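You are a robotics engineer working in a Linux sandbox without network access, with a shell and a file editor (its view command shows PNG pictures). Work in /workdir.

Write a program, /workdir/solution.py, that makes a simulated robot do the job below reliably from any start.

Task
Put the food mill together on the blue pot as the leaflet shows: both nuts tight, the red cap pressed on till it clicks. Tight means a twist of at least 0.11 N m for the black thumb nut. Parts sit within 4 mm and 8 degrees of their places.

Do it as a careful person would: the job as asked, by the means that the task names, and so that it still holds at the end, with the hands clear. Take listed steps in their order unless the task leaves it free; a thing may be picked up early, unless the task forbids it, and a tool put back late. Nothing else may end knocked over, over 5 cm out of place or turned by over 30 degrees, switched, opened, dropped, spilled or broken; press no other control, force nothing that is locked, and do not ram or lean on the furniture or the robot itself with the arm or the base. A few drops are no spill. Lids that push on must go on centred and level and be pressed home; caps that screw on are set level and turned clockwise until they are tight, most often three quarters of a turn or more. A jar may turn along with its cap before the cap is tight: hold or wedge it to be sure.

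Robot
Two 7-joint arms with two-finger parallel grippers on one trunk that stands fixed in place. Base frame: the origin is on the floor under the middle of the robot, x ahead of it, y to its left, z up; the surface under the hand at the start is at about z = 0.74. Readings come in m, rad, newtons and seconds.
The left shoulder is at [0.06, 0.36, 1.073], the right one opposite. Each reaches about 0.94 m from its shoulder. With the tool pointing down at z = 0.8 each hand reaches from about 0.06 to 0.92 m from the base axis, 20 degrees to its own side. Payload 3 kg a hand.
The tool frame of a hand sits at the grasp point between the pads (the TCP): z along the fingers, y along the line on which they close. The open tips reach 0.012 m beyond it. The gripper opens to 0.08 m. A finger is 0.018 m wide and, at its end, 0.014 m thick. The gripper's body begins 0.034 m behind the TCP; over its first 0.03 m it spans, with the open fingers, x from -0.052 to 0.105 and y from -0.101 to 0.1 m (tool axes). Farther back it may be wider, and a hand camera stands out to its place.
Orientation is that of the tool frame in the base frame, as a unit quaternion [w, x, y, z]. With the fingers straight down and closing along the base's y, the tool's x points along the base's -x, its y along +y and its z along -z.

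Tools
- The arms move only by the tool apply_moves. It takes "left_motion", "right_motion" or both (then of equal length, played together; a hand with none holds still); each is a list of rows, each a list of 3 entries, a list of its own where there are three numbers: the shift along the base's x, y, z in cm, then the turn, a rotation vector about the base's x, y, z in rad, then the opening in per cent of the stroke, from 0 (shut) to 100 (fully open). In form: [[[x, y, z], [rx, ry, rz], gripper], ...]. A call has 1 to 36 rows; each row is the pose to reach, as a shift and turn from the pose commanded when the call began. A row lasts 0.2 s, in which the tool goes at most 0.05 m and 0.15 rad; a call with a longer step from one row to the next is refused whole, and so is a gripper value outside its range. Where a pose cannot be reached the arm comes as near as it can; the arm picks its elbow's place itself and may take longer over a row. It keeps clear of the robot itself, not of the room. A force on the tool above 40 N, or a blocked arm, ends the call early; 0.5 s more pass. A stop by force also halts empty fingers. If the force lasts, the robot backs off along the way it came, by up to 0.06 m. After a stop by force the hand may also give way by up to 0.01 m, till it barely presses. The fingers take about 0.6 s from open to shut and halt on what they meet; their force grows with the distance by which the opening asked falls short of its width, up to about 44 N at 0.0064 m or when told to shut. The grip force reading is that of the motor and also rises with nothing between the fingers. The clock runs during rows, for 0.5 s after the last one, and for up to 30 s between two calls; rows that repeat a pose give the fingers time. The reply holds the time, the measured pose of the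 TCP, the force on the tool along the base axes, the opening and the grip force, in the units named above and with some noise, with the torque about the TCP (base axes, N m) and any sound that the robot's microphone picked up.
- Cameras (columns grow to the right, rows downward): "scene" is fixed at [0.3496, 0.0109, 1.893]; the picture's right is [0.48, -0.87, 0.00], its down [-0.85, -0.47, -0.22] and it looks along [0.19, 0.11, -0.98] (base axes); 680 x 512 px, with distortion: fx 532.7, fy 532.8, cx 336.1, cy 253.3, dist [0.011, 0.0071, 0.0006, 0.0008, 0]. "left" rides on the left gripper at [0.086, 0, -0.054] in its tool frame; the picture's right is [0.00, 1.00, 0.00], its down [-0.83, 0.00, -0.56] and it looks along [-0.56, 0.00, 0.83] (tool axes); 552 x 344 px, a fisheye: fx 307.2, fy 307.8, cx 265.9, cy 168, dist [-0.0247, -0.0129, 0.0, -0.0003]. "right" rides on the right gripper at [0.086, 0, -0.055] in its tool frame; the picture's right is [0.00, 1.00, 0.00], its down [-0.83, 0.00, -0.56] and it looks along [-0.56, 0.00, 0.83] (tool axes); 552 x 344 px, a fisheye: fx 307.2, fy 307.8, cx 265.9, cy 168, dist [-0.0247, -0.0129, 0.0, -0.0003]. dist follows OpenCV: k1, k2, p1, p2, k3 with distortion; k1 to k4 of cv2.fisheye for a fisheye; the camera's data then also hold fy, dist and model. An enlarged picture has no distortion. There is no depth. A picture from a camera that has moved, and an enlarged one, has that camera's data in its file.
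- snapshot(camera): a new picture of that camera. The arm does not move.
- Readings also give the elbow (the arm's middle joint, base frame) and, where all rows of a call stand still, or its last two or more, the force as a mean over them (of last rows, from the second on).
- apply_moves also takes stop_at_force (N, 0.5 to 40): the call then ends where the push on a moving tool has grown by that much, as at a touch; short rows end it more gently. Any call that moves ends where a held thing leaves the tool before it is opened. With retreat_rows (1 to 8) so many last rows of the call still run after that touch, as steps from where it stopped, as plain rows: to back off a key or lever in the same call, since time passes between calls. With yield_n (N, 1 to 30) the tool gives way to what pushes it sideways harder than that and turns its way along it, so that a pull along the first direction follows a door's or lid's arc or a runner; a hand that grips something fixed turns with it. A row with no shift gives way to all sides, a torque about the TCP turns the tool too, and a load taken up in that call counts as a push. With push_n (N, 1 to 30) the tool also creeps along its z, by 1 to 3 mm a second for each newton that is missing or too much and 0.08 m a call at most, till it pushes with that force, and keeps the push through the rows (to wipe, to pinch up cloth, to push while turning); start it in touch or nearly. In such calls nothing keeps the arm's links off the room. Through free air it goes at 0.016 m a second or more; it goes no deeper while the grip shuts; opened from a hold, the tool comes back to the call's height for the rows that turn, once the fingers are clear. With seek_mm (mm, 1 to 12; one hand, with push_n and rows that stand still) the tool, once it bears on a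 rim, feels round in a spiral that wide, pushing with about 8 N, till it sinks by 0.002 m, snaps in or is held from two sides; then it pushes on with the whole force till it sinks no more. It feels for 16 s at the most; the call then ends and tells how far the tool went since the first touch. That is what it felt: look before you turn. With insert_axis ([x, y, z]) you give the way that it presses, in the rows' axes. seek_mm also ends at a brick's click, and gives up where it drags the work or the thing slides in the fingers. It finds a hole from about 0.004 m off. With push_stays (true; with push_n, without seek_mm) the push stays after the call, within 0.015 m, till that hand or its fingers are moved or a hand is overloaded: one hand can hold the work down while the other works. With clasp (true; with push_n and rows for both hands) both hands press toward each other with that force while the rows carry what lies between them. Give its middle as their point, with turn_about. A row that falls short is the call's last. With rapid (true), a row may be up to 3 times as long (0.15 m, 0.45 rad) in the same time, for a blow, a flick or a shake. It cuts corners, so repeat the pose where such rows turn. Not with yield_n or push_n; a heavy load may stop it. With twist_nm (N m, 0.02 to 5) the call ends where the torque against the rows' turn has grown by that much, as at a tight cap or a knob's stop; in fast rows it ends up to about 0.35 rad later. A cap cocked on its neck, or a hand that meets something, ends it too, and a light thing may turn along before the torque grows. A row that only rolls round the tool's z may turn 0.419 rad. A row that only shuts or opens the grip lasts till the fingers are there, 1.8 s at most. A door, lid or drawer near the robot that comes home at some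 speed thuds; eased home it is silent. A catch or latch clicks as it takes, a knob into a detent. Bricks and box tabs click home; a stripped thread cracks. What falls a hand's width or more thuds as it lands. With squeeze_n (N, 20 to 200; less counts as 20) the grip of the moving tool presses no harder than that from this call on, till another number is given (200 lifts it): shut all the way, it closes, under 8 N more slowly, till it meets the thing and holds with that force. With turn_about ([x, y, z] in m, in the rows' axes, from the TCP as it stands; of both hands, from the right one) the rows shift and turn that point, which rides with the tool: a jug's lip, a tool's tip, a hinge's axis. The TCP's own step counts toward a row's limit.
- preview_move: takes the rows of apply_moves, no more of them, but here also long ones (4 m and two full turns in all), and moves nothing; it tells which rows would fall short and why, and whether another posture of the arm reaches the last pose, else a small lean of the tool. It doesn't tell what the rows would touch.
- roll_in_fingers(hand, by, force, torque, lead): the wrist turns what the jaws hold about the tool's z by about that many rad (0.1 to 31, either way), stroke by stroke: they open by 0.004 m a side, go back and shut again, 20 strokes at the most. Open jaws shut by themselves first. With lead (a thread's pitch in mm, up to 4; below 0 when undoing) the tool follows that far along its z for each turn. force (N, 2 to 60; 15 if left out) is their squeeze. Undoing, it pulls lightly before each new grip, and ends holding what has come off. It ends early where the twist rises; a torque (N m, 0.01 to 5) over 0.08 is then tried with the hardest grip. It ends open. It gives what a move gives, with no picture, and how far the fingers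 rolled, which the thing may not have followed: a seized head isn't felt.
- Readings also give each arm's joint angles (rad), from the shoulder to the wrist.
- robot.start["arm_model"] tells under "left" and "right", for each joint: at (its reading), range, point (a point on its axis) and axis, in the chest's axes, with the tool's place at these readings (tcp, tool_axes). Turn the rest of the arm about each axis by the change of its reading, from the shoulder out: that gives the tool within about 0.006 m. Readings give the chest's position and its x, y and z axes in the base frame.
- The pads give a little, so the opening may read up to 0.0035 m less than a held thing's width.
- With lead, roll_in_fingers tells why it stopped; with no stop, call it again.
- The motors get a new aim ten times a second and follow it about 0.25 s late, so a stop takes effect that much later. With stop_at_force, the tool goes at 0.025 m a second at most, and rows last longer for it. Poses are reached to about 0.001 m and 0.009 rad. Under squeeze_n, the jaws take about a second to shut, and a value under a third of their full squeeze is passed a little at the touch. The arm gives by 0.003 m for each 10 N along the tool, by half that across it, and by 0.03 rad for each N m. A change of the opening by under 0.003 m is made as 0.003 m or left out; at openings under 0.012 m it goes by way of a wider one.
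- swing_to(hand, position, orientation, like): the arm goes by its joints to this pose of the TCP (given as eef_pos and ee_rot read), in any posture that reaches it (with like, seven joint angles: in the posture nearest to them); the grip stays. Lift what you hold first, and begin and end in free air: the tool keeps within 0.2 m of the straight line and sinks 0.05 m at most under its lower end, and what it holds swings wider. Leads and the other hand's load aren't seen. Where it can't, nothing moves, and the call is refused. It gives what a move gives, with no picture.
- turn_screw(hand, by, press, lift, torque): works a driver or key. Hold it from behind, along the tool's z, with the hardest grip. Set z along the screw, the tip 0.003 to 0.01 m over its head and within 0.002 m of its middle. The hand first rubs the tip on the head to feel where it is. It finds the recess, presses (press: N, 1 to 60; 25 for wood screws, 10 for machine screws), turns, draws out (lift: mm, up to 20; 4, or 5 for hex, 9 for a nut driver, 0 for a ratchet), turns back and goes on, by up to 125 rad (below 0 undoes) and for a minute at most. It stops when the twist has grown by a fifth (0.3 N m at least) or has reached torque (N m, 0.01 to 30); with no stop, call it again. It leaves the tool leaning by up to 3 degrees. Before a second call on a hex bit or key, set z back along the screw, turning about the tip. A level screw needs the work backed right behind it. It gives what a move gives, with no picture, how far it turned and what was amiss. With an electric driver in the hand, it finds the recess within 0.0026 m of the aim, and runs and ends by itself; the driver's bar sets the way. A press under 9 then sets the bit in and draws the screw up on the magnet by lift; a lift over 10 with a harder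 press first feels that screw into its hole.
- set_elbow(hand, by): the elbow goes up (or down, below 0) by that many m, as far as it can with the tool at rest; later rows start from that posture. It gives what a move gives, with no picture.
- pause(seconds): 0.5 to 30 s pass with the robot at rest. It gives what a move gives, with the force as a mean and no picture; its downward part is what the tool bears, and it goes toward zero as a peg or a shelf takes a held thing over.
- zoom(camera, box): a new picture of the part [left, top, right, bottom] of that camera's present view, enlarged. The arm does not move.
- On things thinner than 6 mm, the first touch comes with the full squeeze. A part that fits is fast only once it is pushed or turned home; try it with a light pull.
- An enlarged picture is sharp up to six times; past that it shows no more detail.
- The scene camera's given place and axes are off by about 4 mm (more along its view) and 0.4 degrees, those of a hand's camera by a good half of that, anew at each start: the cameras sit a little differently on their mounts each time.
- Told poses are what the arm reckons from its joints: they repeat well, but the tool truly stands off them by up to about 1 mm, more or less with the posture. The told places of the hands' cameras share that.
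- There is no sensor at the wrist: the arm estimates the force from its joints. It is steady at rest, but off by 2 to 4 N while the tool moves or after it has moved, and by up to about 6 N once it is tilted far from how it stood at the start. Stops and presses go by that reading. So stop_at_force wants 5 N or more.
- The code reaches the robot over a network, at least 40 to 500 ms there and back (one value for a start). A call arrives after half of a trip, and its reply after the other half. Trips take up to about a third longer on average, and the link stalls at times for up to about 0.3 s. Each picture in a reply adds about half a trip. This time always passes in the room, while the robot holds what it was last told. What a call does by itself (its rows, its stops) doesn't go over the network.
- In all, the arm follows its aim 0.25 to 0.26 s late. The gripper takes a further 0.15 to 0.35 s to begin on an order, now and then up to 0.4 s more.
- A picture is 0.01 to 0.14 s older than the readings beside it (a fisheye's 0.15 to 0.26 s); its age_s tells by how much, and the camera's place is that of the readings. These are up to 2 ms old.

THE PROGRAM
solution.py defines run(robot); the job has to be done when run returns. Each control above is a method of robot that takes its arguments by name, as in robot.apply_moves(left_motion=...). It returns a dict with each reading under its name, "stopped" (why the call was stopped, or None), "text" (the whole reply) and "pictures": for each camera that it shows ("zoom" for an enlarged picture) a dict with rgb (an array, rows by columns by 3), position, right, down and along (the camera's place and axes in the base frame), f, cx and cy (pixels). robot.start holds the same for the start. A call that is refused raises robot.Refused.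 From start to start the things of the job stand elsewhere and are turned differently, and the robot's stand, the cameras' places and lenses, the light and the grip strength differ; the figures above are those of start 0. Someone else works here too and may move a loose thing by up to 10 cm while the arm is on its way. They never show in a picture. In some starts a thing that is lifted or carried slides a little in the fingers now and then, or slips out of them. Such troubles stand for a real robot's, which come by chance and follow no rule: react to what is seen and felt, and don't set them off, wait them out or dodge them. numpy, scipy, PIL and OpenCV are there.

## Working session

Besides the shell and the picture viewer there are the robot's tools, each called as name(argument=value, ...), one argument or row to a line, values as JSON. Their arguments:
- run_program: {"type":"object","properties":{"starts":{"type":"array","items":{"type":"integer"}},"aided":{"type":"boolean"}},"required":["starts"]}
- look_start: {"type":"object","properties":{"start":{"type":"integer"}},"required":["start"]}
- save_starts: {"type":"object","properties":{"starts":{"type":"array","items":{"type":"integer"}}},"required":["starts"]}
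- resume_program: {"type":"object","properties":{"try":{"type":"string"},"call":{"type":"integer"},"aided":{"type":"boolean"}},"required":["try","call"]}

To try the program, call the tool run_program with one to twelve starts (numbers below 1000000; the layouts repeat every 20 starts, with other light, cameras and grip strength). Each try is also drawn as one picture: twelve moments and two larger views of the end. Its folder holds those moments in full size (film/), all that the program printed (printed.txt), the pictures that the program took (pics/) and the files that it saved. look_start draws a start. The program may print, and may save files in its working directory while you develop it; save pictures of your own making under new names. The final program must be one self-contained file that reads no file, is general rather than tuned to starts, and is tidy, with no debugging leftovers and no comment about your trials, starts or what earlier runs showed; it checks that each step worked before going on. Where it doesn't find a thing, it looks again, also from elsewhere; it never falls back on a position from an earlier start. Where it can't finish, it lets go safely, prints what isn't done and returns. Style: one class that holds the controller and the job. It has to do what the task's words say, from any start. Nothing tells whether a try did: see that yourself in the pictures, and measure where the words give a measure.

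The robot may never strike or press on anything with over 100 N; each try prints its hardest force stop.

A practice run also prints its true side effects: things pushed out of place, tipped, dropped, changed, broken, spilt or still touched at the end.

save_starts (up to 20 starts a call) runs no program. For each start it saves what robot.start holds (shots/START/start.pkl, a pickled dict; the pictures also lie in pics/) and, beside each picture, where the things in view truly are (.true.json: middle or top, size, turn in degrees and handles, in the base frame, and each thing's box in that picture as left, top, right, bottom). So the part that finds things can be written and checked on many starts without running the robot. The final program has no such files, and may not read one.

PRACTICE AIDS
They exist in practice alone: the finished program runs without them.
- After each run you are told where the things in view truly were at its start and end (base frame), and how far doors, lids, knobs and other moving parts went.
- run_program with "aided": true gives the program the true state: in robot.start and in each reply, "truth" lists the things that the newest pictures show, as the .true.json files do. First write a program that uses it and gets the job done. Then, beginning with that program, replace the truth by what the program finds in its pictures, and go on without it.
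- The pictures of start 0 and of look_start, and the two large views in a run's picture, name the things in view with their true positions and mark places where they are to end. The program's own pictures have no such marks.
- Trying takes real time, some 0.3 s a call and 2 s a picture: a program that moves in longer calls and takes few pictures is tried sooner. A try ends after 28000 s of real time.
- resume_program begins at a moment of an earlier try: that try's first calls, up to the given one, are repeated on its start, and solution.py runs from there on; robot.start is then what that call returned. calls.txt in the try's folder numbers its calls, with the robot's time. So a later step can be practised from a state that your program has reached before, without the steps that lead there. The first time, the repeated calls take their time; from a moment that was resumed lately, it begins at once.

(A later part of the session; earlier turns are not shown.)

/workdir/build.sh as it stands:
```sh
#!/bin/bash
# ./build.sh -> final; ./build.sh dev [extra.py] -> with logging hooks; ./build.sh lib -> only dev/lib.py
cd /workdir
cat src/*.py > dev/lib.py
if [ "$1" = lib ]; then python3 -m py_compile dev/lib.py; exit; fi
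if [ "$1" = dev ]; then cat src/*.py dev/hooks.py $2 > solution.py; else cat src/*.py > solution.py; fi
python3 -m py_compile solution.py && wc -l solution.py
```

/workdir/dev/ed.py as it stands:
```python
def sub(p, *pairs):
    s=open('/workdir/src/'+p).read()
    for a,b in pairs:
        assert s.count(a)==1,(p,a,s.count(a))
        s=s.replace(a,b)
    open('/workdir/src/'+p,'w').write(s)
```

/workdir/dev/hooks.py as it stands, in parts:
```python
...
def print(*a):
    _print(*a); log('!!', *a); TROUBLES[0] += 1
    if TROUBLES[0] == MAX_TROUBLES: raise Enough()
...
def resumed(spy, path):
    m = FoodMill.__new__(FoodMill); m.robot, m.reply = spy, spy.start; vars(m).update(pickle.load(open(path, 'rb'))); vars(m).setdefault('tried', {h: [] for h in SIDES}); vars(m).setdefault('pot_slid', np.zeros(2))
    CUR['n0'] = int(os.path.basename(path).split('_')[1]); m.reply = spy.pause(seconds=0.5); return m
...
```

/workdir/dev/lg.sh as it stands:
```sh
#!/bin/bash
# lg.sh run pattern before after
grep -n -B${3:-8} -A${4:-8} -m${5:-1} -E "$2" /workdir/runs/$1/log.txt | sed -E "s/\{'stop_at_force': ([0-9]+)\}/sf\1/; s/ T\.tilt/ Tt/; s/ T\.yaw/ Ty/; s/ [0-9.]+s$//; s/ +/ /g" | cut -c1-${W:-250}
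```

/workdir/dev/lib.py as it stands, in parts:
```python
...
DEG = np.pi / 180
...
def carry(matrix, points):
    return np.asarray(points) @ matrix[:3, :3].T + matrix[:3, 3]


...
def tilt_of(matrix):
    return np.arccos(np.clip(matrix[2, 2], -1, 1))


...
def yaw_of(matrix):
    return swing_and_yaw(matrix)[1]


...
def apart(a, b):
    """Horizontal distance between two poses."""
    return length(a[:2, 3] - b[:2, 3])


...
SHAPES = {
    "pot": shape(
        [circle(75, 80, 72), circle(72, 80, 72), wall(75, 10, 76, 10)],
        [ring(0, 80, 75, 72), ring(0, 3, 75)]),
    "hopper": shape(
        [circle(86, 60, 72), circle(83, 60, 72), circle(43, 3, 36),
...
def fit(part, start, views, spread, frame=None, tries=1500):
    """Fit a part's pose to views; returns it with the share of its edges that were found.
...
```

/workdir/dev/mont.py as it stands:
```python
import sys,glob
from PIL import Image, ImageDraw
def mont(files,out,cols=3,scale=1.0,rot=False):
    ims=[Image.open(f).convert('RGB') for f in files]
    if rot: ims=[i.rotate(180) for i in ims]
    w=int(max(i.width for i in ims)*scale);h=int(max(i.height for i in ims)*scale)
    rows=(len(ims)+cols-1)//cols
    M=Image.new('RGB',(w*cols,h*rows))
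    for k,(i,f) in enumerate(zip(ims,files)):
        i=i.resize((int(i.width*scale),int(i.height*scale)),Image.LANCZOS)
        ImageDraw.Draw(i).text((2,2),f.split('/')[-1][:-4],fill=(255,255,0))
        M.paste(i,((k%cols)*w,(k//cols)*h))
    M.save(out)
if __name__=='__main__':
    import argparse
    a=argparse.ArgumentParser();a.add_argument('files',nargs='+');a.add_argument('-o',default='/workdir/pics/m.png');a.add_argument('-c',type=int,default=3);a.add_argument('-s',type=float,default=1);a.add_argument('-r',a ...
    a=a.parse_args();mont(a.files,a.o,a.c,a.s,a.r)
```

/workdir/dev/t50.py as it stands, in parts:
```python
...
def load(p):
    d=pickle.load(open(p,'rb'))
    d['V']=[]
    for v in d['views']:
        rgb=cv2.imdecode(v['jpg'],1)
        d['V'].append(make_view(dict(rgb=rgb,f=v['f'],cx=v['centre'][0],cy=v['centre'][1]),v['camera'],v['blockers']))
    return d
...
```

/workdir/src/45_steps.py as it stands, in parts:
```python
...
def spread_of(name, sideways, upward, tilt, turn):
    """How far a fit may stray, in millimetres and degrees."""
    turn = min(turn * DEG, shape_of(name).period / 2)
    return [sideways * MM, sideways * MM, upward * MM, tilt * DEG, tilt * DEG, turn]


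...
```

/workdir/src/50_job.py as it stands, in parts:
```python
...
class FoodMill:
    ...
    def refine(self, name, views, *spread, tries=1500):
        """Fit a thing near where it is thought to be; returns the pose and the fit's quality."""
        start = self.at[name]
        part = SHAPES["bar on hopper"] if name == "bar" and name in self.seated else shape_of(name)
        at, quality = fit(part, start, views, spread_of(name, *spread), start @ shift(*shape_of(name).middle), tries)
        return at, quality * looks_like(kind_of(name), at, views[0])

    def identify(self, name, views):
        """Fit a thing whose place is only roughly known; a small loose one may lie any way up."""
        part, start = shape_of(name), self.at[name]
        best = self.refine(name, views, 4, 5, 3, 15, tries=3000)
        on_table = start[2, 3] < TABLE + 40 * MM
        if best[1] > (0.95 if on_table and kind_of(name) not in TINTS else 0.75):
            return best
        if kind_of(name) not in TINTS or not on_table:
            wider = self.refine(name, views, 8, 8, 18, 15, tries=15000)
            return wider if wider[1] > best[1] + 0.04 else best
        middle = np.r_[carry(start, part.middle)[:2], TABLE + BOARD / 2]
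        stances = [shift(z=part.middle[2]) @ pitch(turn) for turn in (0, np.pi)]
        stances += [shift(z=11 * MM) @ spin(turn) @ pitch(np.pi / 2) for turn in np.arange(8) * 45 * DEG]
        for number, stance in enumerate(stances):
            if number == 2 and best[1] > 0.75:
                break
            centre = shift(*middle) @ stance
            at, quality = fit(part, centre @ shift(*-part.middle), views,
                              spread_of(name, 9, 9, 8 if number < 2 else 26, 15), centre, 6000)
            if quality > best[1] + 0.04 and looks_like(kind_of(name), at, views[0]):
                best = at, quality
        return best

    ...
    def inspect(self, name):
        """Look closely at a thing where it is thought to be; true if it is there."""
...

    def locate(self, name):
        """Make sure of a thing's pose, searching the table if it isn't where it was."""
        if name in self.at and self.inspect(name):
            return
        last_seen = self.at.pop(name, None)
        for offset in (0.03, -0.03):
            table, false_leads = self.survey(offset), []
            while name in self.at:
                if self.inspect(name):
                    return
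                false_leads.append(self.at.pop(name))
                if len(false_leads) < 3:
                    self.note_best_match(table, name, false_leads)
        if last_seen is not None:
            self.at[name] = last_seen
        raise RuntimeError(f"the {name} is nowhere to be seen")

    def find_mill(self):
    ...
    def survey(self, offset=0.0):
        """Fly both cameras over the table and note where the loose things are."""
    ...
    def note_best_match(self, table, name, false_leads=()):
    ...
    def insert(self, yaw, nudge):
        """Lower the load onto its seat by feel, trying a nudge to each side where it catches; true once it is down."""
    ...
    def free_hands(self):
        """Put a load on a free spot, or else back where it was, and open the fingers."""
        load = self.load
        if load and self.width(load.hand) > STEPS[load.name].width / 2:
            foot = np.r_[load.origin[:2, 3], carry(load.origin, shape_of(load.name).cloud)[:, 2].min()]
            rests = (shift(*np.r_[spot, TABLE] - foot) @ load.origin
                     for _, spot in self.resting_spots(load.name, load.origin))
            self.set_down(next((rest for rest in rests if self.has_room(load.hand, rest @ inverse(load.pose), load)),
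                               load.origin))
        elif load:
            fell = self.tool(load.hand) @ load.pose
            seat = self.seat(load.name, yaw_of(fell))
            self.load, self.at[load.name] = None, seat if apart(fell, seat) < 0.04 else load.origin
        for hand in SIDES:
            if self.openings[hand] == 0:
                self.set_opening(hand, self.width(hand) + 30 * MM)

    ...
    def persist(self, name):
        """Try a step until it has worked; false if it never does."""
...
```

```bash
cd /workdir && W=190 dev/lg.sh 035_start83 "paddle is nowhere" 44 1 | grep -v "^[0-9]*- {'pot"; ls runs/035_start83/state_*; grep -h ROOM runs/035_*/log.txt | cut -c1-110
```

```text
60-!! paddle: the paddle slipped out of the fingers
61-recover #110 t=204.0 cpu=22
62-find_mill #111 t=205.7 cpu=22
63- fit32 #115 hopper q=0.98 at [594.1 43. 799.3] moved [-1.2 -0.2 -0.5] tilt 0.2 yaw 59.4 err [-0.8 -1.1 -1.2] Tt 0 Ty 59.0
64-install #115 t=212.7 cpu=23 paddle J [[0.696, 0.248, -0.115], [-0.15, -0.496, -0.543]]
65- fit33 #119 paddle q=0.19 at [ 464.7 -117.9 748.1] moved [0.8 6.7 0.2] tilt 10.6 yaw 122.3 err [ 4.2 -9.4 0.3] Tt 12 Ty 122.0
66- fit34 #119 paddle q=0.38 at [ 459.3 -109.9 747.2] moved [-4.6 14.7 -0.7] tilt 5.1 yaw 124.1 err [ 2.8 -5.2 -0. ] Tt 12 Ty 122.0
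67- fit35 #123 paddle q=0.22 at [ 464.9 -118. 746.9] moved [ 1. 6.6 -1. ] tilt 10.6 yaw 121.7 err [ 4.7 -8.9 -0.9] Tt 12 Ty 122.0
68- fit36 #123 paddle q=0.30 at [ 460.4 -108.8 746.5] moved [-3.6 15.8 -1.4] tilt 8.6 yaw 120.1 err [ 1.5 -5.4 -1. ] Tt 12 Ty 122.0
69-survey #123 t=228.0 cpu=25 0.03
71- fit37 #160 paddle q=0.47 at [ 461.7 -112.5 745.6] moved [ 1.7 1.5 -0.4] tilt 15.9 yaw 120.1 err [ 1.6 2.8 -3. ] Tt 12 Ty 122.0
72- fit38 #160 paddle q=0.84 at [ 461.7 -109.5 746.7] moved [1.7 4.5 0.7] tilt 11.8 yaw 122.7 err [ 0.9 0.6 -1.2] Tt 12 Ty 122.0
73-plan_fitting #160 t=292.6 cpu=34 paddle
74- -> right pitch/yaw at pick [ -5.5 -10.5 0. ] 77 goal 59
75-pick #160 t=292.6 cpu=36 paddle right
76- fit39 #162 paddle q=0.98 at [ 461.5 -110. 747.8] moved [-0.2 -0.5 1.1] tilt 11.9 yaw 122.8 err [ 0.6 0. -0.1] Tt 12 Ty 122.0
77- #164 t=305.0 r [ 451.9 -101.6 803.9] w 0.025 F [0.9, -0.8, -1.2] M [-0.04, 0.13, 0.04] sf8 
78-line_up #166 t=308.7 cpu=36 1.037 J [[-0.428, -0.443, -0.288], [0.625, 0.138, -0.024]]
79- fit40 #168 paddle q=0.95 at [585.4 76.9 921.3] moved [-0.3 -0.3 0.4] tilt 0.4 yaw 59.4 err [ 0.2 -0.2 0.3] Tt 1 Ty 59.0
80- fit41 #168 paddle q=0.95 at [585.4 76.9 921.4] moved [-0.4 -0.4 0.4] tilt 0.4 yaw 59.4 err [ 0.1 -0.2 0.4] Tt 1 Ty 59.0
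81- fit42 #168 paddle q=0.82 at [585.8 77. 920.8] moved [ 0.1 -0.2 -0.2] tilt 1.9 yaw 59.4 err [-0.5 -0.4 -0.3] Tt 1 Ty 59.0
82- fit43 #173 hopper q=0.94 at [595.6 43.3 799.8] moved [ 1.5 0.3 -0. ] tilt 0.1 yaw 59.5 err [ 0.6 -0.7 -0.7] Tt 0 Ty 59.0
83- fit44 #175 disc q=0.98 at [595.5 43.8 802.9] moved [ 1.6 0.7 -0.4] tilt 0.1 yaw 45.3 err [ 0.5 -0.2 -0.1] Tt 0 Ty 158.0
84- fit45 #177 paddle q=0.96 at [595.8 43.6 835.5] moved [ 0.1 -0.1 0. ] tilt 0.2 yaw 59.4 err [-0.3 -0.3 -0.5] Tt 0 Ty 59.0
85- fit46 #177 paddle q=0.96 at [595.8 43.6 835.5] moved [ 0.1 -0.1 0. ] tilt 0.2 yaw 59.4 err [-0.3 -0.3 -0.5] Tt 0 Ty 59.0
86- fit47 #177 paddle q=0.97 at [595.8 43.5 835.5] moved [ 0.1 -0.1 0. ] tilt 0.2 yaw 59.7 err [-0.2 -0.3 -0.5] Tt 0 Ty 59.0
87- fit48 #178 hopper q=0.94 at [595.5 43.2 799.8] moved [-0.2 -0.1 0. ] tilt 0.1 yaw 59.4 err [ 0.5 -0.7 -0.7] Tt 0 Ty 59.0
88- fit49 #180 disc q=0.91 at [595.9 43.6 802. ] moved [ 0.4 -0.2 -1. ] tilt 0.3 yaw 45.3 err [ 0.8 -0.3 -1. ] Tt 0 Ty 158.0
89- ecc [0.4 0.4]
90-!! paddle: the paddle slipped out of the fingers
91-recover #183 t=331.9 cpu=40
92-find_mill #184 t=333.4 cpu=40
93- fit50 #188 hopper q=1.00 at [595.3 43.4 799.7] moved [-0.1 0.2 -0.1] tilt 0.1 yaw 59.4 err [ 0.4 -0.6 -0.8] Tt 0 Ty 59.0
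94-install #188 t=339.1 cpu=41 paddle J [[-0.428, -0.442, -0.286], [0.536, 0.4, 0.068]]
95- fit51 #192 paddle q=0.47 at [589.4 40.3 805.3] moved [-6.4 -3.3 -2.5] tilt 2.9 yaw 66.0 err [-11.6 -20.8 -5.8] Tt 30 Ty 60.0
96- fit52 #192 paddle q=0.52 at [594.4 42.1 816.9] moved [-1.4 -1.5 9.1] tilt 13.1 yaw 56.6 err [ -4.8 -11.5 4.8] Tt 30 Ty 60.0
97- fit53 #196 paddle q=0.45 at [597.6 45.3 803.6] moved [ 1.9 1.7 -4.2] tilt 3.9 yaw 73.2 err [ -5.5 -15. -7.5] Tt 30 Ty 60.0
98- fit54 #196 paddle q=0.49 at [596.3 42.4 812.6] moved [ 0.5 -1.3 4.8] tilt 17.0 yaw 62.1 err [-8.9 -8.4 -0.3] Tt 30 Ty 60.0
99-survey #196 t=353.9 cpu=43 0.03
100- #210 t=377.9 r [ 360.6 -629.7 1060.4] w 0.0798 F [3.6, 0.3, -0.5] M [-0.02, 0.37, 0.04] {'hand': 'right', 'position': [0.36, -0.63, 1.06], 'orientation': [0.0, 0.0, 1.0, 0.0], 'like': [
102-survey #228 t=400.1 cpu=50 -0.03
104:!! paddle: the paddle is nowhere to be seen
105-recover #260 t=450.1 cpu=57
runs/035_start83/state_115_install.pkl
runs/035_start83/state_166_line_up.pkl
runs/035_start83/state_188_install.pkl
runs/035_start83/state_264_install.pkl
runs/035_start83/state_341_install.pkl
runs/035_start83/state_40_install.pkl
runs/035_start83/state_419_install.pkl
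runs/035_start83/state_497_install.pkl
runs/035_start83/state_50_line_up.pkl
runs/035_start83/state_575_install.pkl
runs/035_start83/state_66_install.pkl
runs/035_start83/state_70_install.pkl
runs/035_start83/state_81_line_up.pkl
runs/035_start83/state_89_insert.pkl
runs/035_start83/state_98_install.pkl
ROOM disc 379 [-35.6 -11.1] {'pot': ([0.61, 0.161, 0.78], 0), 'hopper': ([0.61, 0.161, 0.841], 0), 'disc': ([0
ROOM crank 147 [ 12.4 -24.6] {'pot': ([0.659, 0.147, 0.78], 0), 'hopper': ([0.658, 0.147, 0.841], 0), 'disc': 
ROOM sleeve 100 [ 0.4 -0.8] {'pot': ([0.565, 0.159, 0.78], 0), 'hopper': ([0.565, 0.159, 0.841], 0), 'disc': (
ROOM crank 64 [ -9.5 -28.4] {'pot': ([0.555, 0.132, 0.78], 0), 'hopper': ([0.555, 0.132, 0.841], 0), 'disc': (
ROOM paddle 359 [-35.2   2.9] {'pot': ([0.627, 0.226, 0.78], 0), 'hopper': ([0.626, 0.227, 0.841], 0), 'disc':
ROOM nut 1 264 [ 2.7 32.4] {'pot': ([0.663, 0.256, 0.78], 0), 'hopper': ([0.664, 0.257, 0.841], 0), 'disc': ([
ROOM nut 1 96 [  2.8 -34.5] {'pot': ([0.587, 0.154, 0.78], 0), 'hopper': ([0.587, 0.153, 0.841], 0), 'disc': (
ROOM crank 162 [  4.5 -34.1] {'pot': ([0.589, 0.153, 0.78], 0), 'hopper': ([0.59, 0.152, 0.841], 0), 'disc': (
ROOM bar 288 [-10.1  34.2] {'pot': ([0.549, 0.272, 0.78], 0), 'hopper': ([0.549, 0.273, 0.841], 0), 'disc': ([
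ROOM cap 39 [-27.6 -20.7] {'pot': ([0.532, 0.218, 0.78], 0), 'hopper': ([0.531, 0.217, 0.841], 0), 'disc': ([0
```

```bash
cd /workdir && cat > dev/t58.py <<'E'
from t50 import *
import time
part=SHAPES['paddle']
for f in ('fit051','fit053','fit033','fit035'):
    d=load(f'/workdir/runs/035_start83/{f}_paddle.pkl'); T=d['truth'][0]
    for sp,tries in (((15,10,33,15),40000),((20,10,33,30),60000),((20,10,33,90),100000)):
        t=time.time()
        a,q=fit(part,d['start'],d['V'],spread_of('paddle',*sp),d['frame'],tries)
        print(f,sp,tries,f'q {q:.2f} tilt {tilt_of(a)/DEG:.1f} yaw {yaw_of(a)/DEG:.0f} err',(carry(a,part.middle)-T['centre'])*1000,T['tilt'],T['yaw'],f'{time.time()-t:.1f}',flush=True)
E
cd dev && python3 t58.py; cd ..; python3 dev/mont.py runs/035_start83/fit052_paddle.jpg runs/035_start83/fit054_paddle.jpg -c 2 -s 0.6
```

```text
fit051 (15, 10, 33, 15) 40000 q 0.60 tilt 28.3 yaw 61 err [-2.1 -4.8  6.3] 30 60.0 1.0
fit051 (20, 10, 33, 30) 60000 q 0.94 tilt 30.1 yaw 61 err [ 0.2 -0.7  0.3] 30 60.0 1.1
fit051 (20, 10, 33, 90) 100000 q 0.93 tilt 30.1 yaw 61 err [ 0.2 -0.7  0.3] 30 60.0 1.2
fit053 (15, 10, 33, 15) 40000 q 0.62 tilt 23.1 yaw 63 err [-2.9 -3.8 -1.5] 30 60.0 0.9
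fit053 (20, 10, 33, 30) 60000 q 0.95 tilt 30.2 yaw 61 err [ 0.5 -0.4 -0.3] 30 60.0 1.1
fit053 (20, 10, 33, 90) 100000 q 0.93 tilt 30.1 yaw 61 err [ 0.5 -0.4 -0.2] 30 60.0 1.3
fit033 (15, 10, 33, 15) 40000 q 0.93 tilt 11.7 yaw 123 err [-1.3  0.  -0.1] 12 122.0 0.9
fit033 (20, 10, 33, 30) 60000 q 0.92 tilt 11.8 yaw 123 err [-1.3  0.  -0. ] 12 122.0 0.9
fit033 (20, 10, 33, 90) 100000 q 0.92 tilt 11.8 yaw 123 err [-1.3  0.  -0.1] 12 122.0 1.1
fit035 (15, 10, 33, 15) 40000 q 0.96 tilt 11.8 yaw 123 err [-0.6  0.1  0.1] 12 122.0 1.0
fit035 (20, 10, 33, 30) 60000 q 0.94 tilt 11.8 yaw 123 err [-0.6  0.2  0.3] 12 122.0 1.1
fit035 (20, 10, 33, 90) 100000 q 0.95 tilt 11.8 yaw 123 err [-0.6  0.1  0.2] 12 122.0 1.2
```

View /workdir/pics/m.png

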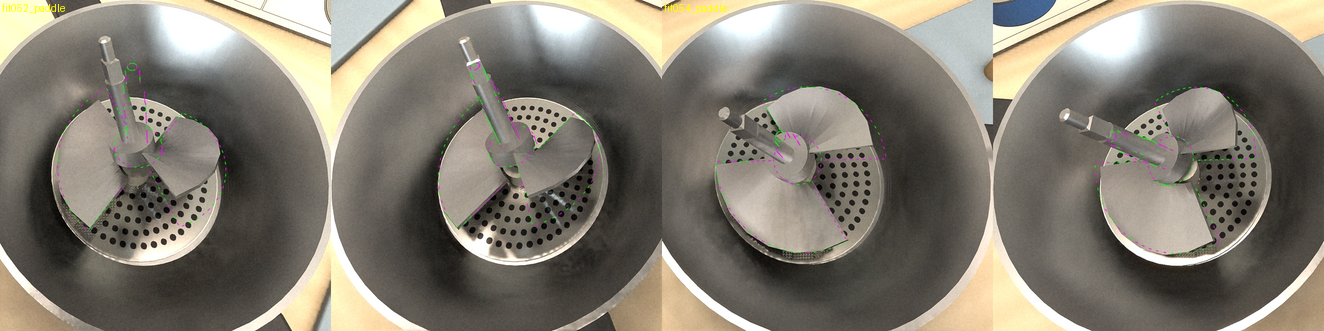

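```bash
cd /workdir && python3 - <<'E'
import sys; sys.path.insert(0,'dev')
from ed import sub
sub('50_job.py',
('''            wider = self.refine(name, views, 8, 8, 18, 15, tries=15000)
            return wider if wider[1] > best[1] + 0.04 else best
''','''            wider = self.refine(name, views, 8, 8, 18, 15, tries=15000)
            best = wider if wider[1] > best[1] + 0.04 else best
            widest = best if best[1] > 0.75 else self.refine(name, views, 20, 12, 33, 90, tries=100000)
            return widest if widest[1] > max(best[1] + 0.04, 0.75) else best
'''),
("seat if apart(fell, seat) < 0.04 else load.origin","seat if apart(fell, seat) < 0.08 else load.origin"))
E
cat > /tmp/x.py <<'E'
def dev_main(spy):
    m = resumed(spy, '/workdir/runs/035_start83/state_188_install.pkl')
    for n in ('paddle', 'sleeve', 'bar'):
        if not m.persist(n): print('FAILED', n); break
E
./build.sh dev /tmp/x.py
```

```text
1631 solution.py
```

resume_program(
  try="035_start83",
  call=188,
  aided=true,
)

```text
start 83: the program ran to its end; ended at 571 s after 126 calls; force stops 0; side effects: none; picture: runs/036_start83/film.png
truly, at the start (base frame, m): blue enamel pot middle [0.595, 0.044, 0.78], turned 170.0 degrees; mill hopper middle [0.571, 0.424, 0.788], turned 68.0 degrees; sieve disc middle [0.684, -0.339, 0.756], turned 116.0 degrees; mill paddle middle [0.465, -0.125, 0.791], turned 115.0 degrees; spacer sleeve middle [0.795, -0.176, 0.754], turned -50.0 degrees; cross bar middle [0.4, 0.299, 0.752], turned -81.0 degrees; mill crank middle [0.506, -0.241, 0.771], turned 153.0 degrees; black thumb nut middle [0.566, -0.312, 0.756], turned -35.0 degrees; black thumb nut middle [0.391, 0.036, 0.748], turned -154.0 degrees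; red spindle cap middle [0.502, -0.317, 0.757], turned -102.0 degrees; paddle board middle [0.53, -0.225, 0.752], turned -90.0 degrees; food mill leaflet middle [0.892, 0.102, 0.873], turned -81.0 degrees; hopper board middle [0.521, 0.381, 0.744], turned -85.0 degrees
truly, at the end (base frame, m): blue enamel pot middle [0.595, 0.044, 0.78], turned 170.0 degrees; mill hopper middle [0.595, 0.044, 0.841], turned 59.0 degrees; sieve disc middle [0.595, 0.044, 0.812], turned 157.0 degrees; mill paddle middle [0.595, 0.044, 0.85], turned 59.0 degrees; spacer sleeve middle [0.595, 0.045, 0.845], turned -36.0 degrees; cross bar middle [0.595, 0.045, 0.864], turned -121.0 degrees; mill crank middle [0.506, -0.241, 0.771], turned 153.0 degrees; black thumb nut middle [0.566, -0.312, 0.756], turned -35.0 degrees; black thumb nut middle [0.391, 0.036, 0.748], turned -154.0 degrees; red spindle cap middle [0.502, -0.317, 0.757], turned -102.0 degrees; food mill leaflet middle [0.892, 0.102, 0.873], turned -81.0 degrees; paddle board middle [0.53, -0.225, 0.752], turned -90.0 degrees; hopper board middle [0.521, 0.381, 0.744], turned -85.0 degrees
end t=570.8 calls=126 cpu=24 real=222
```

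```bash
cd /workdir && python3 - <<'E'
import sys; sys.path.insert(0,'dev')
from ed import sub
sub('50_job.py',
('''    def locate(self, name):
        """Make sure of a thing's pose, searching the table if it isn't where it was."""
        if name in self.at and self.inspect(name):
            return
        last_seen = self.at.pop(name, None)
        for offset in (0.03, -0.03):
            table, false_leads = self.survey(offset), []
            while name in self.at:
                if self.inspect(name):
                    return
                false_leads.append(self.at.pop(name))
                if len(false_leads) < 3:
                    self.note_best_match(table, name, false_leads)
        if last_seen is not None:
            self.at[name] = last_seen
        raise RuntimeError(f"the {name} is nowhere to be seen")
''','''    def search_for(self, name):
        """Survey the table, twice if need be, and inspect the likeliest places; true if the thing is at one."""
        for offset in (0.03, -0.03):
            table, false_leads = self.survey(offset), []
            while name in self.at:
                if self.inspect(name):
                    return True
                false_leads.append(self.at.pop(name))
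                if len(false_leads) < 3:
                    self.note_best_match(table, name, false_leads)
        return False

    def locate(self, name):
        """Make sure of a thing's pose, searching the table if it isn't where it was."""
        if name in self.at and self.inspect(name):
            return
        last_seen, found = self.at.pop(name, None), False
        try:
            found = self.search_for(name)
        finally:
            if not found and last_seen is not None:
                self.at[name] = last_seen
        if not found:
            raise RuntimeError(f"the {name} is nowhere to be seen")
'''))
E
./build.sh; awk 'length>120' solution.py | wc -l; grep -nE "open\(|pickle|truth|import |^class |print\(" solution.py; python3 -m pyflakes solution.py 2>&1 | head; python3 - <<'E'
import ast,re
s=open('/workdir/solution.py').read(); t=ast.parse(s)
names=[n.name for n in ast.walk(t) if isinstance(n,ast.FunctionDef)]+[x.id for n in t.body if isinstance(n,ast.Assign) for x in n.targets if isinstance(x,ast.Name)]
print('unused:',[n for n in names if len(re.findall(r'\b'+n+r'\b',s))<2])
E
cp -r src old/src_037; cp solution.py old/solution_037.py
```

```text
1556 solution.py
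0
7:from types import SimpleNamespace
9:import cv2
10:import numpy as np
11:from scipy.spatial.transform import Rotation
794:class FoodMill:
1535:                print(f"{name}: {trouble}")
1544:                print(f"taking the hands away: {trouble}")
1552:        print("not done: " + ", ".join(steps) if steps else "the food mill is together")
python3.13: No module named pyflakes
unused: ['run', '__init__']
```

run_program(
  starts=[101,102,106,107,110,112,114,117,120,129,138,143],
  aided=false,
)

```text
start 101: the program ran to its end; ended at 1182 s after 423 calls; force stops 0; side effects: none; picture: runs/037_start101/film.png
truly, at the start (base frame, m): blue enamel pot middle [0.645, 0.172, 0.78], turned -67.0 degrees; mill hopper middle [0.656, 0.572, 0.788], turned -85.0 degrees; sieve disc middle [0.826, -0.161, 0.757], turned 3.0 degrees; mill paddle middle [0.719, -0.028, 0.791], turned -177.0 degrees; spacer sleeve middle [0.503, 0.295, 0.754], turned 95.0 degrees; cross bar middle [0.485, 0.471, 0.752], turned -74.0 degrees; mill crank middle [0.647, -0.136, 0.771], turned 23.0 degrees; black thumb nut middle [0.529, -0.18, 0.756], turned -57.0 degrees; black thumb nut middle [0.569, -0.136, 0.756], turned -87.0 degrees; red spindle cap middle [0.744, -0.221, 0.757], turned 110.0 degrees; paddle board middle [0.671, -0.116, 0.752], turned -88.0 degrees
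truly, at the end (base frame, m): blue enamel pot middle [0.644, 0.172, 0.78], turned -67.0 degrees; mill hopper middle [0.645, 0.172, 0.841], turned -131.0 degrees; sieve disc middle [0.644, 0.172, 0.812], turned 9.0 degrees; mill paddle middle [0.645, 0.171, 0.851], turned -131.0 degrees; spacer sleeve middle [0.645, 0.171, 0.845], turned 88.0 degrees; cross bar middle [0.645, 0.171, 0.864], turned -131.0 degrees; mill crank middle [0.669, 0.15, 0.89], turned -41.0 degrees; black thumb nut middle [0.709, 0.245, 0.876], turned -67.0 degrees; black thumb nut middle [0.58, 0.098, 0.876], turned -47.0 degrees; red spindle cap middle [0.646, 0.169, 0.893], turned 95.0 degrees; hopper board middle [0.611, 0.568, 0.744], turned -85.0 degrees
the food mill is together

start 102: the program ran to its end; ended at 1188 s after 476 calls; force stops 0; side effects: none; picture: runs/037_start102/film.png
truly, at the start (base frame, m): blue enamel pot middle [0.562, 0.066, 0.78], turned 9.0 degrees; mill hopper middle [0.603, 0.318, 0.788], turned 90.0 degrees; sieve disc middle [0.668, -0.31, 0.757], turned 165.0 degrees; mill paddle middle [0.723, -0.007, 0.783], turned 81.0 degrees; spacer sleeve middle [0.432, 0.026, 0.754], turned 110.0 degrees; cross bar middle [0.445, 0.425, 0.752], turned 87.0 degrees; mill crank middle [0.543, -0.214, 0.771], turned -143.0 degrees; black thumb nut middle [0.537, -0.407, 0.748], turned -135.0 degrees; black thumb nut middle [0.436, -0.413, 0.748], turned 22.0 degrees; red spindle cap middle [0.511, -0.319, 0.757], turned -104.0 degrees; paddle board middle [0.58, -0.225, 0.752], turned -90.0 degrees
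truly, at the end (base frame, m): blue enamel pot middle [0.562, 0.066, 0.78], turned 9.0 degrees; mill hopper middle [0.563, 0.066, 0.841], turned 51.0 degrees; sieve disc middle [0.563, 0.067, 0.812], turned -166.0 degrees; mill paddle middle [0.563, 0.066, 0.851], turned 51.0 degrees; spacer sleeve middle [0.563, 0.066, 0.845], turned 176.0 degrees; cross bar middle [0.563, 0.067, 0.864], turned 52.0 degrees; mill crank middle [0.588, 0.047, 0.89], turned -38.0 degrees; black thumb nut middle [0.624, 0.143, 0.876], turned -109.0 degrees; black thumb nut middle [0.502, -0.011, 0.876], turned 43.0 degrees; red spindle cap middle [0.564, 0.065, 0.892], turned -59.0 degrees
disc: the disc is no longer where it was
the food mill is together

start 106: the program ran to its end; ended at 1257 s after 490 calls; force stops 0; side effects: none; picture: runs/037_start106/film.png
truly, at the start (base frame, m): blue enamel pot middle [0.565, 0.161, 0.78], turned -27.0 degrees; mill hopper middle [0.53, 0.447, 0.788], turned -115.0 degrees; sieve disc middle [0.607, -0.229, 0.757], turned 152.0 degrees; mill paddle middle [0.56, -0.06, 0.794], turned -90.0 degrees; spacer sleeve middle [0.327, 0.142, 0.754], turned -40.0 degrees; cross bar middle [0.344, 0.496, 0.752], turned 100.0 degrees; mill crank middle [0.439, -0.111, 0.771], turned -175.0 degrees; black thumb nut middle [0.308, -0.198, 0.752], turned -87.0 degrees; black thumb nut middle [0.653, -0.058, 0.748], turned 29.0 degrees; red spindle cap middle [0.569, -0.334, 0.749], turned 51.0 degrees; paddle board middle [0.48, -0.125, 0.752], turned -90.0 degrees; food mill leaflet middle [0.832, 0.17, 0.873], turned -76.0 degrees; hopper board middle [0.478, 0.473, 0.744], turned -92.0 degrees
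truly, at the end (base frame, m): blue enamel pot middle [0.565, 0.16, 0.78], turned -26.0 degrees; mill hopper middle [0.565, 0.16, 0.841], turned -131.0 degrees; sieve disc middle [0.565, 0.161, 0.812], turned 177.0 degrees; mill paddle middle [0.566, 0.161, 0.851], turned -131.0 degrees; spacer sleeve middle [0.565, 0.16, 0.845], turned -59.0 degrees; cross bar middle [0.565, 0.16, 0.864], turned 48.0 degrees; mill crank middle [0.589, 0.141, 0.89], turned -41.0 degrees; black thumb nut middle [0.501, 0.087, 0.876], turned 18.0 degrees; black thumb nut middle [0.63, 0.234, 0.876], turned 16.0 degrees; red spindle cap middle [0.567, 0.16, 0.892], turned 96.0 degrees; hopper board middle [0.478, 0.473, 0.744], turned -92.0 degrees
the food mill is together

start 107: the program ran to its end; ended at 1221 s after 503 calls; force stops 0; side effects: none; picture: runs/037_start107/film.png
truly, at the start (base frame, m): blue enamel pot middle [0.524, 0.164, 0.78], turned 64.0 degrees; mill hopper middle [0.525, 0.435, 0.788], turned 69.0 degrees; sieve disc middle [0.557, -0.228, 0.757], turned -144.0 degrees; mill paddle middle [0.351, -0.3, 0.782], turned 69.0 degrees; spacer sleeve middle [0.37, -0.194, 0.762], turned 149.0 degrees; cross bar middle [0.335, 0.246, 0.749], turned -85.0 degrees; mill crank middle [0.479, -0.117, 0.771], turned 155.0 degrees; black thumb nut middle [0.387, 0.098, 0.748], turned -86.0 degrees; black thumb nut middle [0.525, -0.007, 0.756], turned -62.0 degrees; red spindle cap middle [0.305, -0.083, 0.757], turned -132.0 degrees; paddle board middle [0.453, -0.128, 0.752], turned -87.0 degrees; food mill leaflet middle [0.856, 0.19, 0.873], turned -84.0 degrees
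truly, at the end (base frame, m): blue enamel pot middle [0.524, 0.163, 0.78], turned 64.0 degrees; mill hopper middle [0.524, 0.163, 0.841], turned 47.0 degrees; sieve disc middle [0.524, 0.163, 0.812], turned -117.0 degrees; mill paddle middle [0.524, 0.163, 0.85], turned 47.0 degrees; spacer sleeve middle [0.524, 0.163, 0.845], turned 159.0 degrees; cross bar middle [0.525, 0.163, 0.864], turned 47.0 degrees; mill crank middle [0.502, 0.183, 0.891], turned 137.0 degrees; black thumb nut middle [0.458, 0.091, 0.876], turned 167.0 degrees; black thumb nut middle [0.59, 0.235, 0.876], turned -132.0 degrees; red spindle cap middle [0.524, 0.163, 0.891], turned -132.0 degrees; hopper board middle [0.468, 0.466, 0.744], turned -87.0 degrees
bar: the bar is no longer where it was
the food mill is together

start 110: the program ran to its end; ended at 1064 s after 409 calls; force stops 0; side effects: none; picture: runs/037_start110/film.png
truly, at the start (base frame, m): blue enamel pot middle [0.602, 0.101, 0.78], turned -39.0 degrees; mill hopper middle [0.585, 0.418, 0.788], turned -94.0 degrees; sieve disc middle [0.6, -0.284, 0.757], turned 92.0 degrees; mill paddle middle [0.582, -0.062, 0.79], turned -93.0 degrees; spacer sleeve middle [0.459, 0.082, 0.754], turned 77.0 degrees; cross bar middle [0.419, 0.393, 0.752], turned 84.0 degrees; mill crank middle [0.505, -0.214, 0.771], turned -90.0 degrees; black thumb nut middle [0.434, 0.019, 0.748], turned 160.0 degrees; black thumb nut middle [0.406, 0.11, 0.748], turned 87.0 degrees; red spindle cap middle [0.463, -0.293, 0.757], turned 148.0 degrees; paddle board middle [0.53, -0.175, 0.752], turned -90.0 degrees; hopper board middle [0.54, 0.421, 0.744], turned -94.0 degrees; food mill leaflet middle [0.893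, 0.119, 0.873], turned -98.0 degrees
truly, at the end (base frame, m): blue enamel pot middle [0.602, 0.1, 0.78], turned -39.0 degrees; mill hopper middle [0.602, 0.101, 0.841], turned -120.0 degrees; sieve disc middle [0.602, 0.101, 0.812], turned 163.0 degrees; mill paddle middle [0.603, 0.1, 0.851], turned -120.0 degrees; spacer sleeve middle [0.603, 0.1, 0.845], turned 151.0 degrees; cross bar middle [0.602, 0.101, 0.864], turned 60.0 degrees; mill crank middle [0.629, 0.084, 0.891], turned -30.0 degrees; black thumb nut middle [0.554, 0.016, 0.876], turned 163.0 degrees; black thumb nut middle [0.651, 0.186, 0.876], turned 26.0 degrees; red spindle cap middle [0.603, 0.1, 0.891], turned 178.0 degrees; hopper board middle [0.54, 0.421, 0.744], turned -94.0 degrees
the food mill is together

start 112: the program ran to its end; ended at 1253 s after 547 calls; force stops 0; side effects: none; picture: runs/037_start112/film.png
truly, at the start (base frame, m): blue enamel pot middle [0.575, 0.253, 0.78], turned 17.0 degrees; mill hopper middle [0.632, 0.483, 0.788], turned -3.0 degrees; sieve disc middle [0.459, -0.105, 0.757], turned 155.0 degrees; mill paddle middle [0.685, 0.094, 0.784], turned 86.0 degrees; spacer sleeve middle [0.776, -0.183, 0.754], turned -178.0 degrees; cross bar middle [0.487, 0.644, 0.752], turned -103.0 degrees; mill crank middle [0.565, -0.028, 0.771], turned -115.0 degrees; black thumb nut middle [0.433, 0.148, 0.748], turned -50.0 degrees; black thumb nut middle [0.733, 0.158, 0.748], turned -16.0 degrees; red spindle cap middle [0.446, -0.292, 0.749], turned 155.0 degrees; food mill leaflet middle [0.904, 0.282, 0.873], turned -80.0 degrees; paddle board middle [0.58, -0.075, 0.752], turned -90.0 degrees; hopper board middle [0.584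, 0.528, 0.744], turned -101.0 degrees
truly, at the end (base frame, m): blue enamel pot middle [0.575, 0.252, 0.78], turned 17.0 degrees; mill hopper middle [0.575, 0.252, 0.841], turned -89.0 degrees; sieve disc middle [0.575, 0.252, 0.812], turned -164.0 degrees; mill paddle middle [0.575, 0.252, 0.851], turned -90.0 degrees; spacer sleeve middle [0.575, 0.252, 0.845], turned -170.0 degrees; cross bar middle [0.575, 0.252, 0.864], turned 91.0 degrees; mill crank middle [0.607, 0.252, 0.89], turned 0.0 degrees; black thumb nut middle [0.573, 0.35, 0.876], turned -146.0 degrees; black thumb nut middle [0.576, 0.154, 0.876], turned -30.0 degrees; red spindle cap middle [0.576, 0.252, 0.893], turned -144.0 degrees; hopper board middle [0.584, 0.528, 0.744], turned -101.0 degrees
sleeve: the sleeve slipped out of the fingers
cap: the cap slipped out of the fingers
the food mill is together

start 114: the program ran to its end; ended at 1365 s after 486 calls; force stops 0; side effects: none; picture: runs/037_start114/film.png
truly, at the start (base frame, m): blue enamel pot middle [0.584, 0.187, 0.78], turned 166.0 degrees; mill hopper middle [0.575, 0.472, 0.788], turned 33.0 degrees; sieve disc middle [0.673, -0.085, 0.757], turned -120.0 degrees; mill paddle middle [0.354, -0.172, 0.787], turned 30.0 degrees; spacer sleeve middle [0.811, -0.041, 0.754], turned -35.0 degrees; cross bar middle [0.381, 0.492, 0.751], turned -76.0 degrees; mill crank middle [0.484, -0.091, 0.771], turned -70.0 degrees; black thumb nut middle [0.453, 0.3, 0.748], turned 119.0 degrees; black thumb nut middle [0.358, 0.132, 0.748], turned 24.0 degrees; red spindle cap middle [0.456, -0.191, 0.757], turned 93.0 degrees; paddle board middle [0.53, -0.075, 0.752], turned -90.0 degrees;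 hopper board middle [0.536, 0.506, 0.744], turned -89.0 degrees; food mill leaflet middle [0.91, 0.263, 0.873], turned -105.0 degrees
truly, at the end (base frame, m): blue enamel pot middle [0.584, 0.186, 0.78], turned 166.0 degrees; mill hopper middle [0.585, 0.186, 0.841], turned 52.0 degrees; sieve disc middle [0.584, 0.186, 0.812], turned -96.0 degrees; mill paddle middle [0.585, 0.186, 0.851], turned 52.0 degrees; spacer sleeve middle [0.585, 0.185, 0.845], turned 5.0 degrees; cross bar middle [0.585, 0.186, 0.864], turned -128.0 degrees; mill crank middle [0.61, 0.167, 0.891], turned -38.0 degrees; black thumb nut middle [0.646, 0.263, 0.876], turned 90.0 degrees; black thumb nut middle [0.525, 0.109, 0.876], turned -1.0 degrees; red spindle cap middle [0.586, 0.185, 0.892], turned 138.0 degrees; hopper board middle [0.536, 0.506, 0.744], turned -89.0 degrees
sleeve: the sleeve is no longer where it was
the food mill is together

start 117: the program ran to its end; ended at 995 s after 404 calls; force stops 0; side effects: none; picture: runs/037_start117/film.png
truly, at the start (base frame, m): blue enamel pot middle [0.663, 0.104, 0.78], turned -107.0 degrees; mill hopper middle [0.666, 0.42, 0.788], turned -82.0 degrees; sieve disc middle [0.759, -0.317, 0.756], turned 102.0 degrees; mill paddle middle [0.665, -0.103, 0.791], turned 25.0 degrees; spacer sleeve middle [0.532, -0.284, 0.762], turned 100.0 degrees; cross bar middle [0.502, 0.438, 0.752], turned -90.0 degrees; mill crank middle [0.586, -0.218, 0.771], turned -76.0 degrees; black thumb nut middle [0.516, 0.169, 0.748], turned 16.0 degrees; black thumb nut middle [0.519, 0.114, 0.748], turned 134.0 degrees; red spindle cap middle [0.602, -0.301, 0.757], turned -179.0 degrees; paddle board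 middle [0.63, -0.175, 0.752], turned -90.0 degrees; hopper board middle [0.61, 0.408, 0.744], turned -95.0 degrees
truly, at the end (base frame, m): blue enamel pot middle [0.663, 0.104, 0.78], turned -107.0 degrees; mill hopper middle [0.663, 0.104, 0.841], turned -116.0 degrees; sieve disc middle [0.663, 0.104, 0.812], turned 160.0 degrees; mill paddle middle [0.663, 0.103, 0.851], turned 65.0 degrees; spacer sleeve middle [0.663, 0.103, 0.845], turned 172.0 degrees; cross bar middle [0.663, 0.104, 0.864], turned -116.0 degrees; mill crank middle [0.691, 0.09, 0.891], turned -25.0 degrees; black thumb nut middle [0.706, 0.192, 0.876], turned -30.0 degrees; black thumb nut middle [0.619, 0.016, 0.876], turned 22.0 degrees; red spindle cap middle [0.664, 0.103, 0.891], turned -119.0 degrees
the food mill is together

start 120: the program ran to its end; ended at 1080 s after 448 calls; force stops 0; side effects: none; picture: runs/037_start120/film.png
truly, at the start (base frame, m): blue enamel pot middle [0.603, 0.143, 0.78], turned 178.0 degrees; mill hopper middle [0.636, 0.442, 0.788], turned 72.0 degrees; sieve disc middle [0.608, -0.299, 0.754], turned -3.0 degrees; mill paddle middle [0.61, 0.016, 0.786], turned -84.0 degrees; spacer sleeve middle [0.449, 0.217, 0.754], turned 34.0 degrees; cross bar middle [0.396, 0.274, 0.744], turned -88.0 degrees; mill crank middle [0.564, -0.165, 0.771], turned 103.0 degrees; black thumb nut middle [0.601, -0.408, 0.748], turned -14.0 degrees; black thumb nut middle [0.499, -0.093, 0.756], turned 73.0 degrees; red spindle cap middle [0.458, -0.013, 0.757], turned -59.0 degrees; hopper board middle [0.591, 0.406, 0.744], turned -89.0 degrees; paddle board middle [0.59, -0.142, 0.752], turned -89.0 degrees; food mill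 leaflet middle [0.961, 0.135, 0.873], turned -97.0 degrees
truly, at the end (base frame, m): blue enamel pot middle [0.603, 0.143, 0.78], turned 177.0 degrees; mill hopper middle [0.603, 0.143, 0.841], turned 48.0 degrees; sieve disc middle [0.603, 0.143, 0.812], turned 21.0 degrees; mill paddle middle [0.602, 0.143, 0.851], turned -132.0 degrees; spacer sleeve middle [0.602, 0.143, 0.845], turned -16.0 degrees; cross bar middle [0.603, 0.143, 0.864], turned -132.0 degrees; mill crank middle [0.579, 0.164, 0.89], turned 138.0 degrees; black thumb nut middle [0.669, 0.216, 0.876], turned 118.0 degrees; black thumb nut middle [0.537, 0.07, 0.876], turned 13.0 degrees; red spindle cap middle [0.602, 0.144, 0.892], turned -59.0 degrees; hopper board middle [0.591, 0.406, 0.744], turned -89.0 degrees
the food mill is together

start 129: the program ran to its end; ended at 1273 s after 456 calls; force stops 0; side effects: none; picture: runs/037_start129/film.png
truly, at the start (base frame, m): blue enamel pot middle [0.663, 0.233, 0.78], turned -69.0 degrees; mill hopper middle [0.642, 0.589, 0.788], turned -9.0 degrees; sieve disc middle [0.696, -0.198, 0.755], turned 99.0 degrees; mill paddle middle [0.77, 0.072, 0.789], turned -1.0 degrees; spacer sleeve middle [0.564, -0.135, 0.762], turned -108.0 degrees; cross bar middle [0.586, 0.4, 0.749], turned -171.0 degrees; mill crank middle [0.606, -0.025, 0.771], turned 69.0 degrees; black thumb nut middle [0.5, -0.04, 0.756], turned 41.0 degrees; black thumb nut middle [0.526, 0.171, 0.748], turned -66.0 degrees; red spindle cap middle [0.488, -0.102, 0.757], turned -36.0 degrees; paddle board middle [0.641, -0.041, 0.752], turned -96.0 degrees; hopper board middle [0.648, 0.552, 0.744], turned -86.0 degrees
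truly, at the end (base frame, m): blue enamel pot middle [0.663, 0.233, 0.78], turned -69.0 degrees; mill hopper middle [0.664, 0.233, 0.841], turned -93.0 degrees; sieve disc middle [0.664, 0.233, 0.812], turned 137.0 degrees; mill paddle middle [0.664, 0.233, 0.851], turned 87.0 degrees; spacer sleeve middle [0.664, 0.233, 0.845], turned -85.0 degrees; cross bar middle [0.663, 0.233, 0.864], turned -93.0 degrees; mill crank middle [0.694, 0.231, 0.891], turned -3.0 degrees; black thumb nut middle [0.658, 0.136, 0.876], turned 54.0 degrees; black thumb nut middle [0.669, 0.331, 0.876], turned -166.0 degrees; red spindle cap middle [0.665, 0.233, 0.891], turned -6.0 degrees; hopper board middle [0.648, 0.552, 0.744], turned -86.0 degrees
the food mill is together

start 138: the program ran to its end; ended at 1092 s after 460 calls; force stops 0; side effects: none; picture: runs/037_start138/film.png
truly, at the start (base frame, m): blue enamel pot middle [0.69, 0.081, 0.78], turned -16.0 degrees; mill hopper middle [0.675, 0.365, 0.788], turned -90.0 degrees; sieve disc middle [0.743, -0.308, 0.757], turned -172.0 degrees; mill paddle middle [0.766, -0.176, 0.791], turned -114.0 degrees; spacer sleeve middle [0.459, -0.295, 0.754], turned -111.0 degrees; cross bar middle [0.505, 0.284, 0.752], turned -116.0 degrees; mill crank middle [0.579, -0.28, 0.771], turned 89.0 degrees; black thumb nut middle [0.555, -0.048, 0.748], turned 149.0 degrees; black thumb nut middle [0.508, 0.028, 0.748], turned -13.0 degrees; red spindle cap middle [0.59, -0.418, 0.749], turned 19.0 degrees; paddle board middle [0.63, -0.225, 0.752], turned -90.0 degrees; hopper board middle [0.63, 0.365, 0.744], turned -90.0 degrees
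truly, at the end (base frame, m): blue enamel pot middle [0.689, 0.08, 0.78], turned -17.0 degrees; mill hopper middle [0.689, 0.08, 0.841], turned -130.0 degrees; sieve disc middle [0.689, 0.079, 0.812], turned -111.0 degrees; mill paddle middle [0.688, 0.079, 0.851], turned -129.0 degrees; spacer sleeve middle [0.688, 0.079, 0.845], turned -67.0 degrees; cross bar middle [0.689, 0.079, 0.864], turned -129.0 degrees; mill crank middle [0.664, 0.099, 0.891], turned 141.0 degrees; black thumb nut middle [0.751, 0.155, 0.876], turned 62.0 degrees; black thumb nut middle [0.626, 0.004, 0.876], turned 4.0 degrees; red spindle cap middle [0.688, 0.08, 0.891], turned 82.0 degrees
cap: the cap is no longer where it was
the food mill is together

start 143: the program ran to its end; ended at 1039 s after 417 calls; force stops 0; side effects: none; picture: runs/037_start143/film.png
truly, at the start (base frame, m): blue enamel pot middle [0.595, 0.044, 0.78], turned 170.0 degrees; mill hopper middle [0.571, 0.424, 0.788], turned 68.0 degrees; sieve disc middle [0.684, -0.339, 0.756], turned 116.0 degrees; mill paddle middle [0.465, -0.125, 0.791], turned 115.0 degrees; spacer sleeve middle [0.795, -0.176, 0.754], turned -50.0 degrees; cross bar middle [0.4, 0.299, 0.752], turned -81.0 degrees; mill crank middle [0.506, -0.241, 0.771], turned 153.0 degrees; black thumb nut middle [0.566, -0.312, 0.756], turned -35.0 degrees; black thumb nut middle [0.391, 0.036, 0.748], turned -154.0 degrees; red spindle cap middle [0.502, -0.317, 0.757], turned -102.0 degrees; paddle board middle [0.53, -0.225, 0.752], turned -90.0 degrees; food mill leaflet middle [0.892, 0.102, 0.873], turned -81.0 degrees; hopper board middle [0.521, 0.381, 0.744], turned -85.0 degrees
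truly, at the end (base frame, m): blue enamel pot middle [0.595, 0.044, 0.78], turned 171.0 degrees; mill hopper middle [0.595, 0.044, 0.841], turned 56.0 degrees; sieve disc middle [0.595, 0.044, 0.812], turned 157.0 degrees; mill paddle middle [0.595, 0.044, 0.85], turned 57.0 degrees; spacer sleeve middle [0.594, 0.045, 0.845], turned -39.0 degrees; cross bar middle [0.595, 0.044, 0.864], turned -124.0 degrees; mill crank middle [0.569, 0.061, 0.891], turned 147.0 degrees; black thumb nut middle [0.65, 0.126, 0.876], turned 45.0 degrees; black thumb nut middle [0.541, -0.037, 0.876], turned -151.0 degrees; red spindle cap middle [0.594, 0.044, 0.891], turned -72.0 degrees; hopper board middle [0.521, 0.381, 0.744], turned -85.0 degrees
the food mill is together
```

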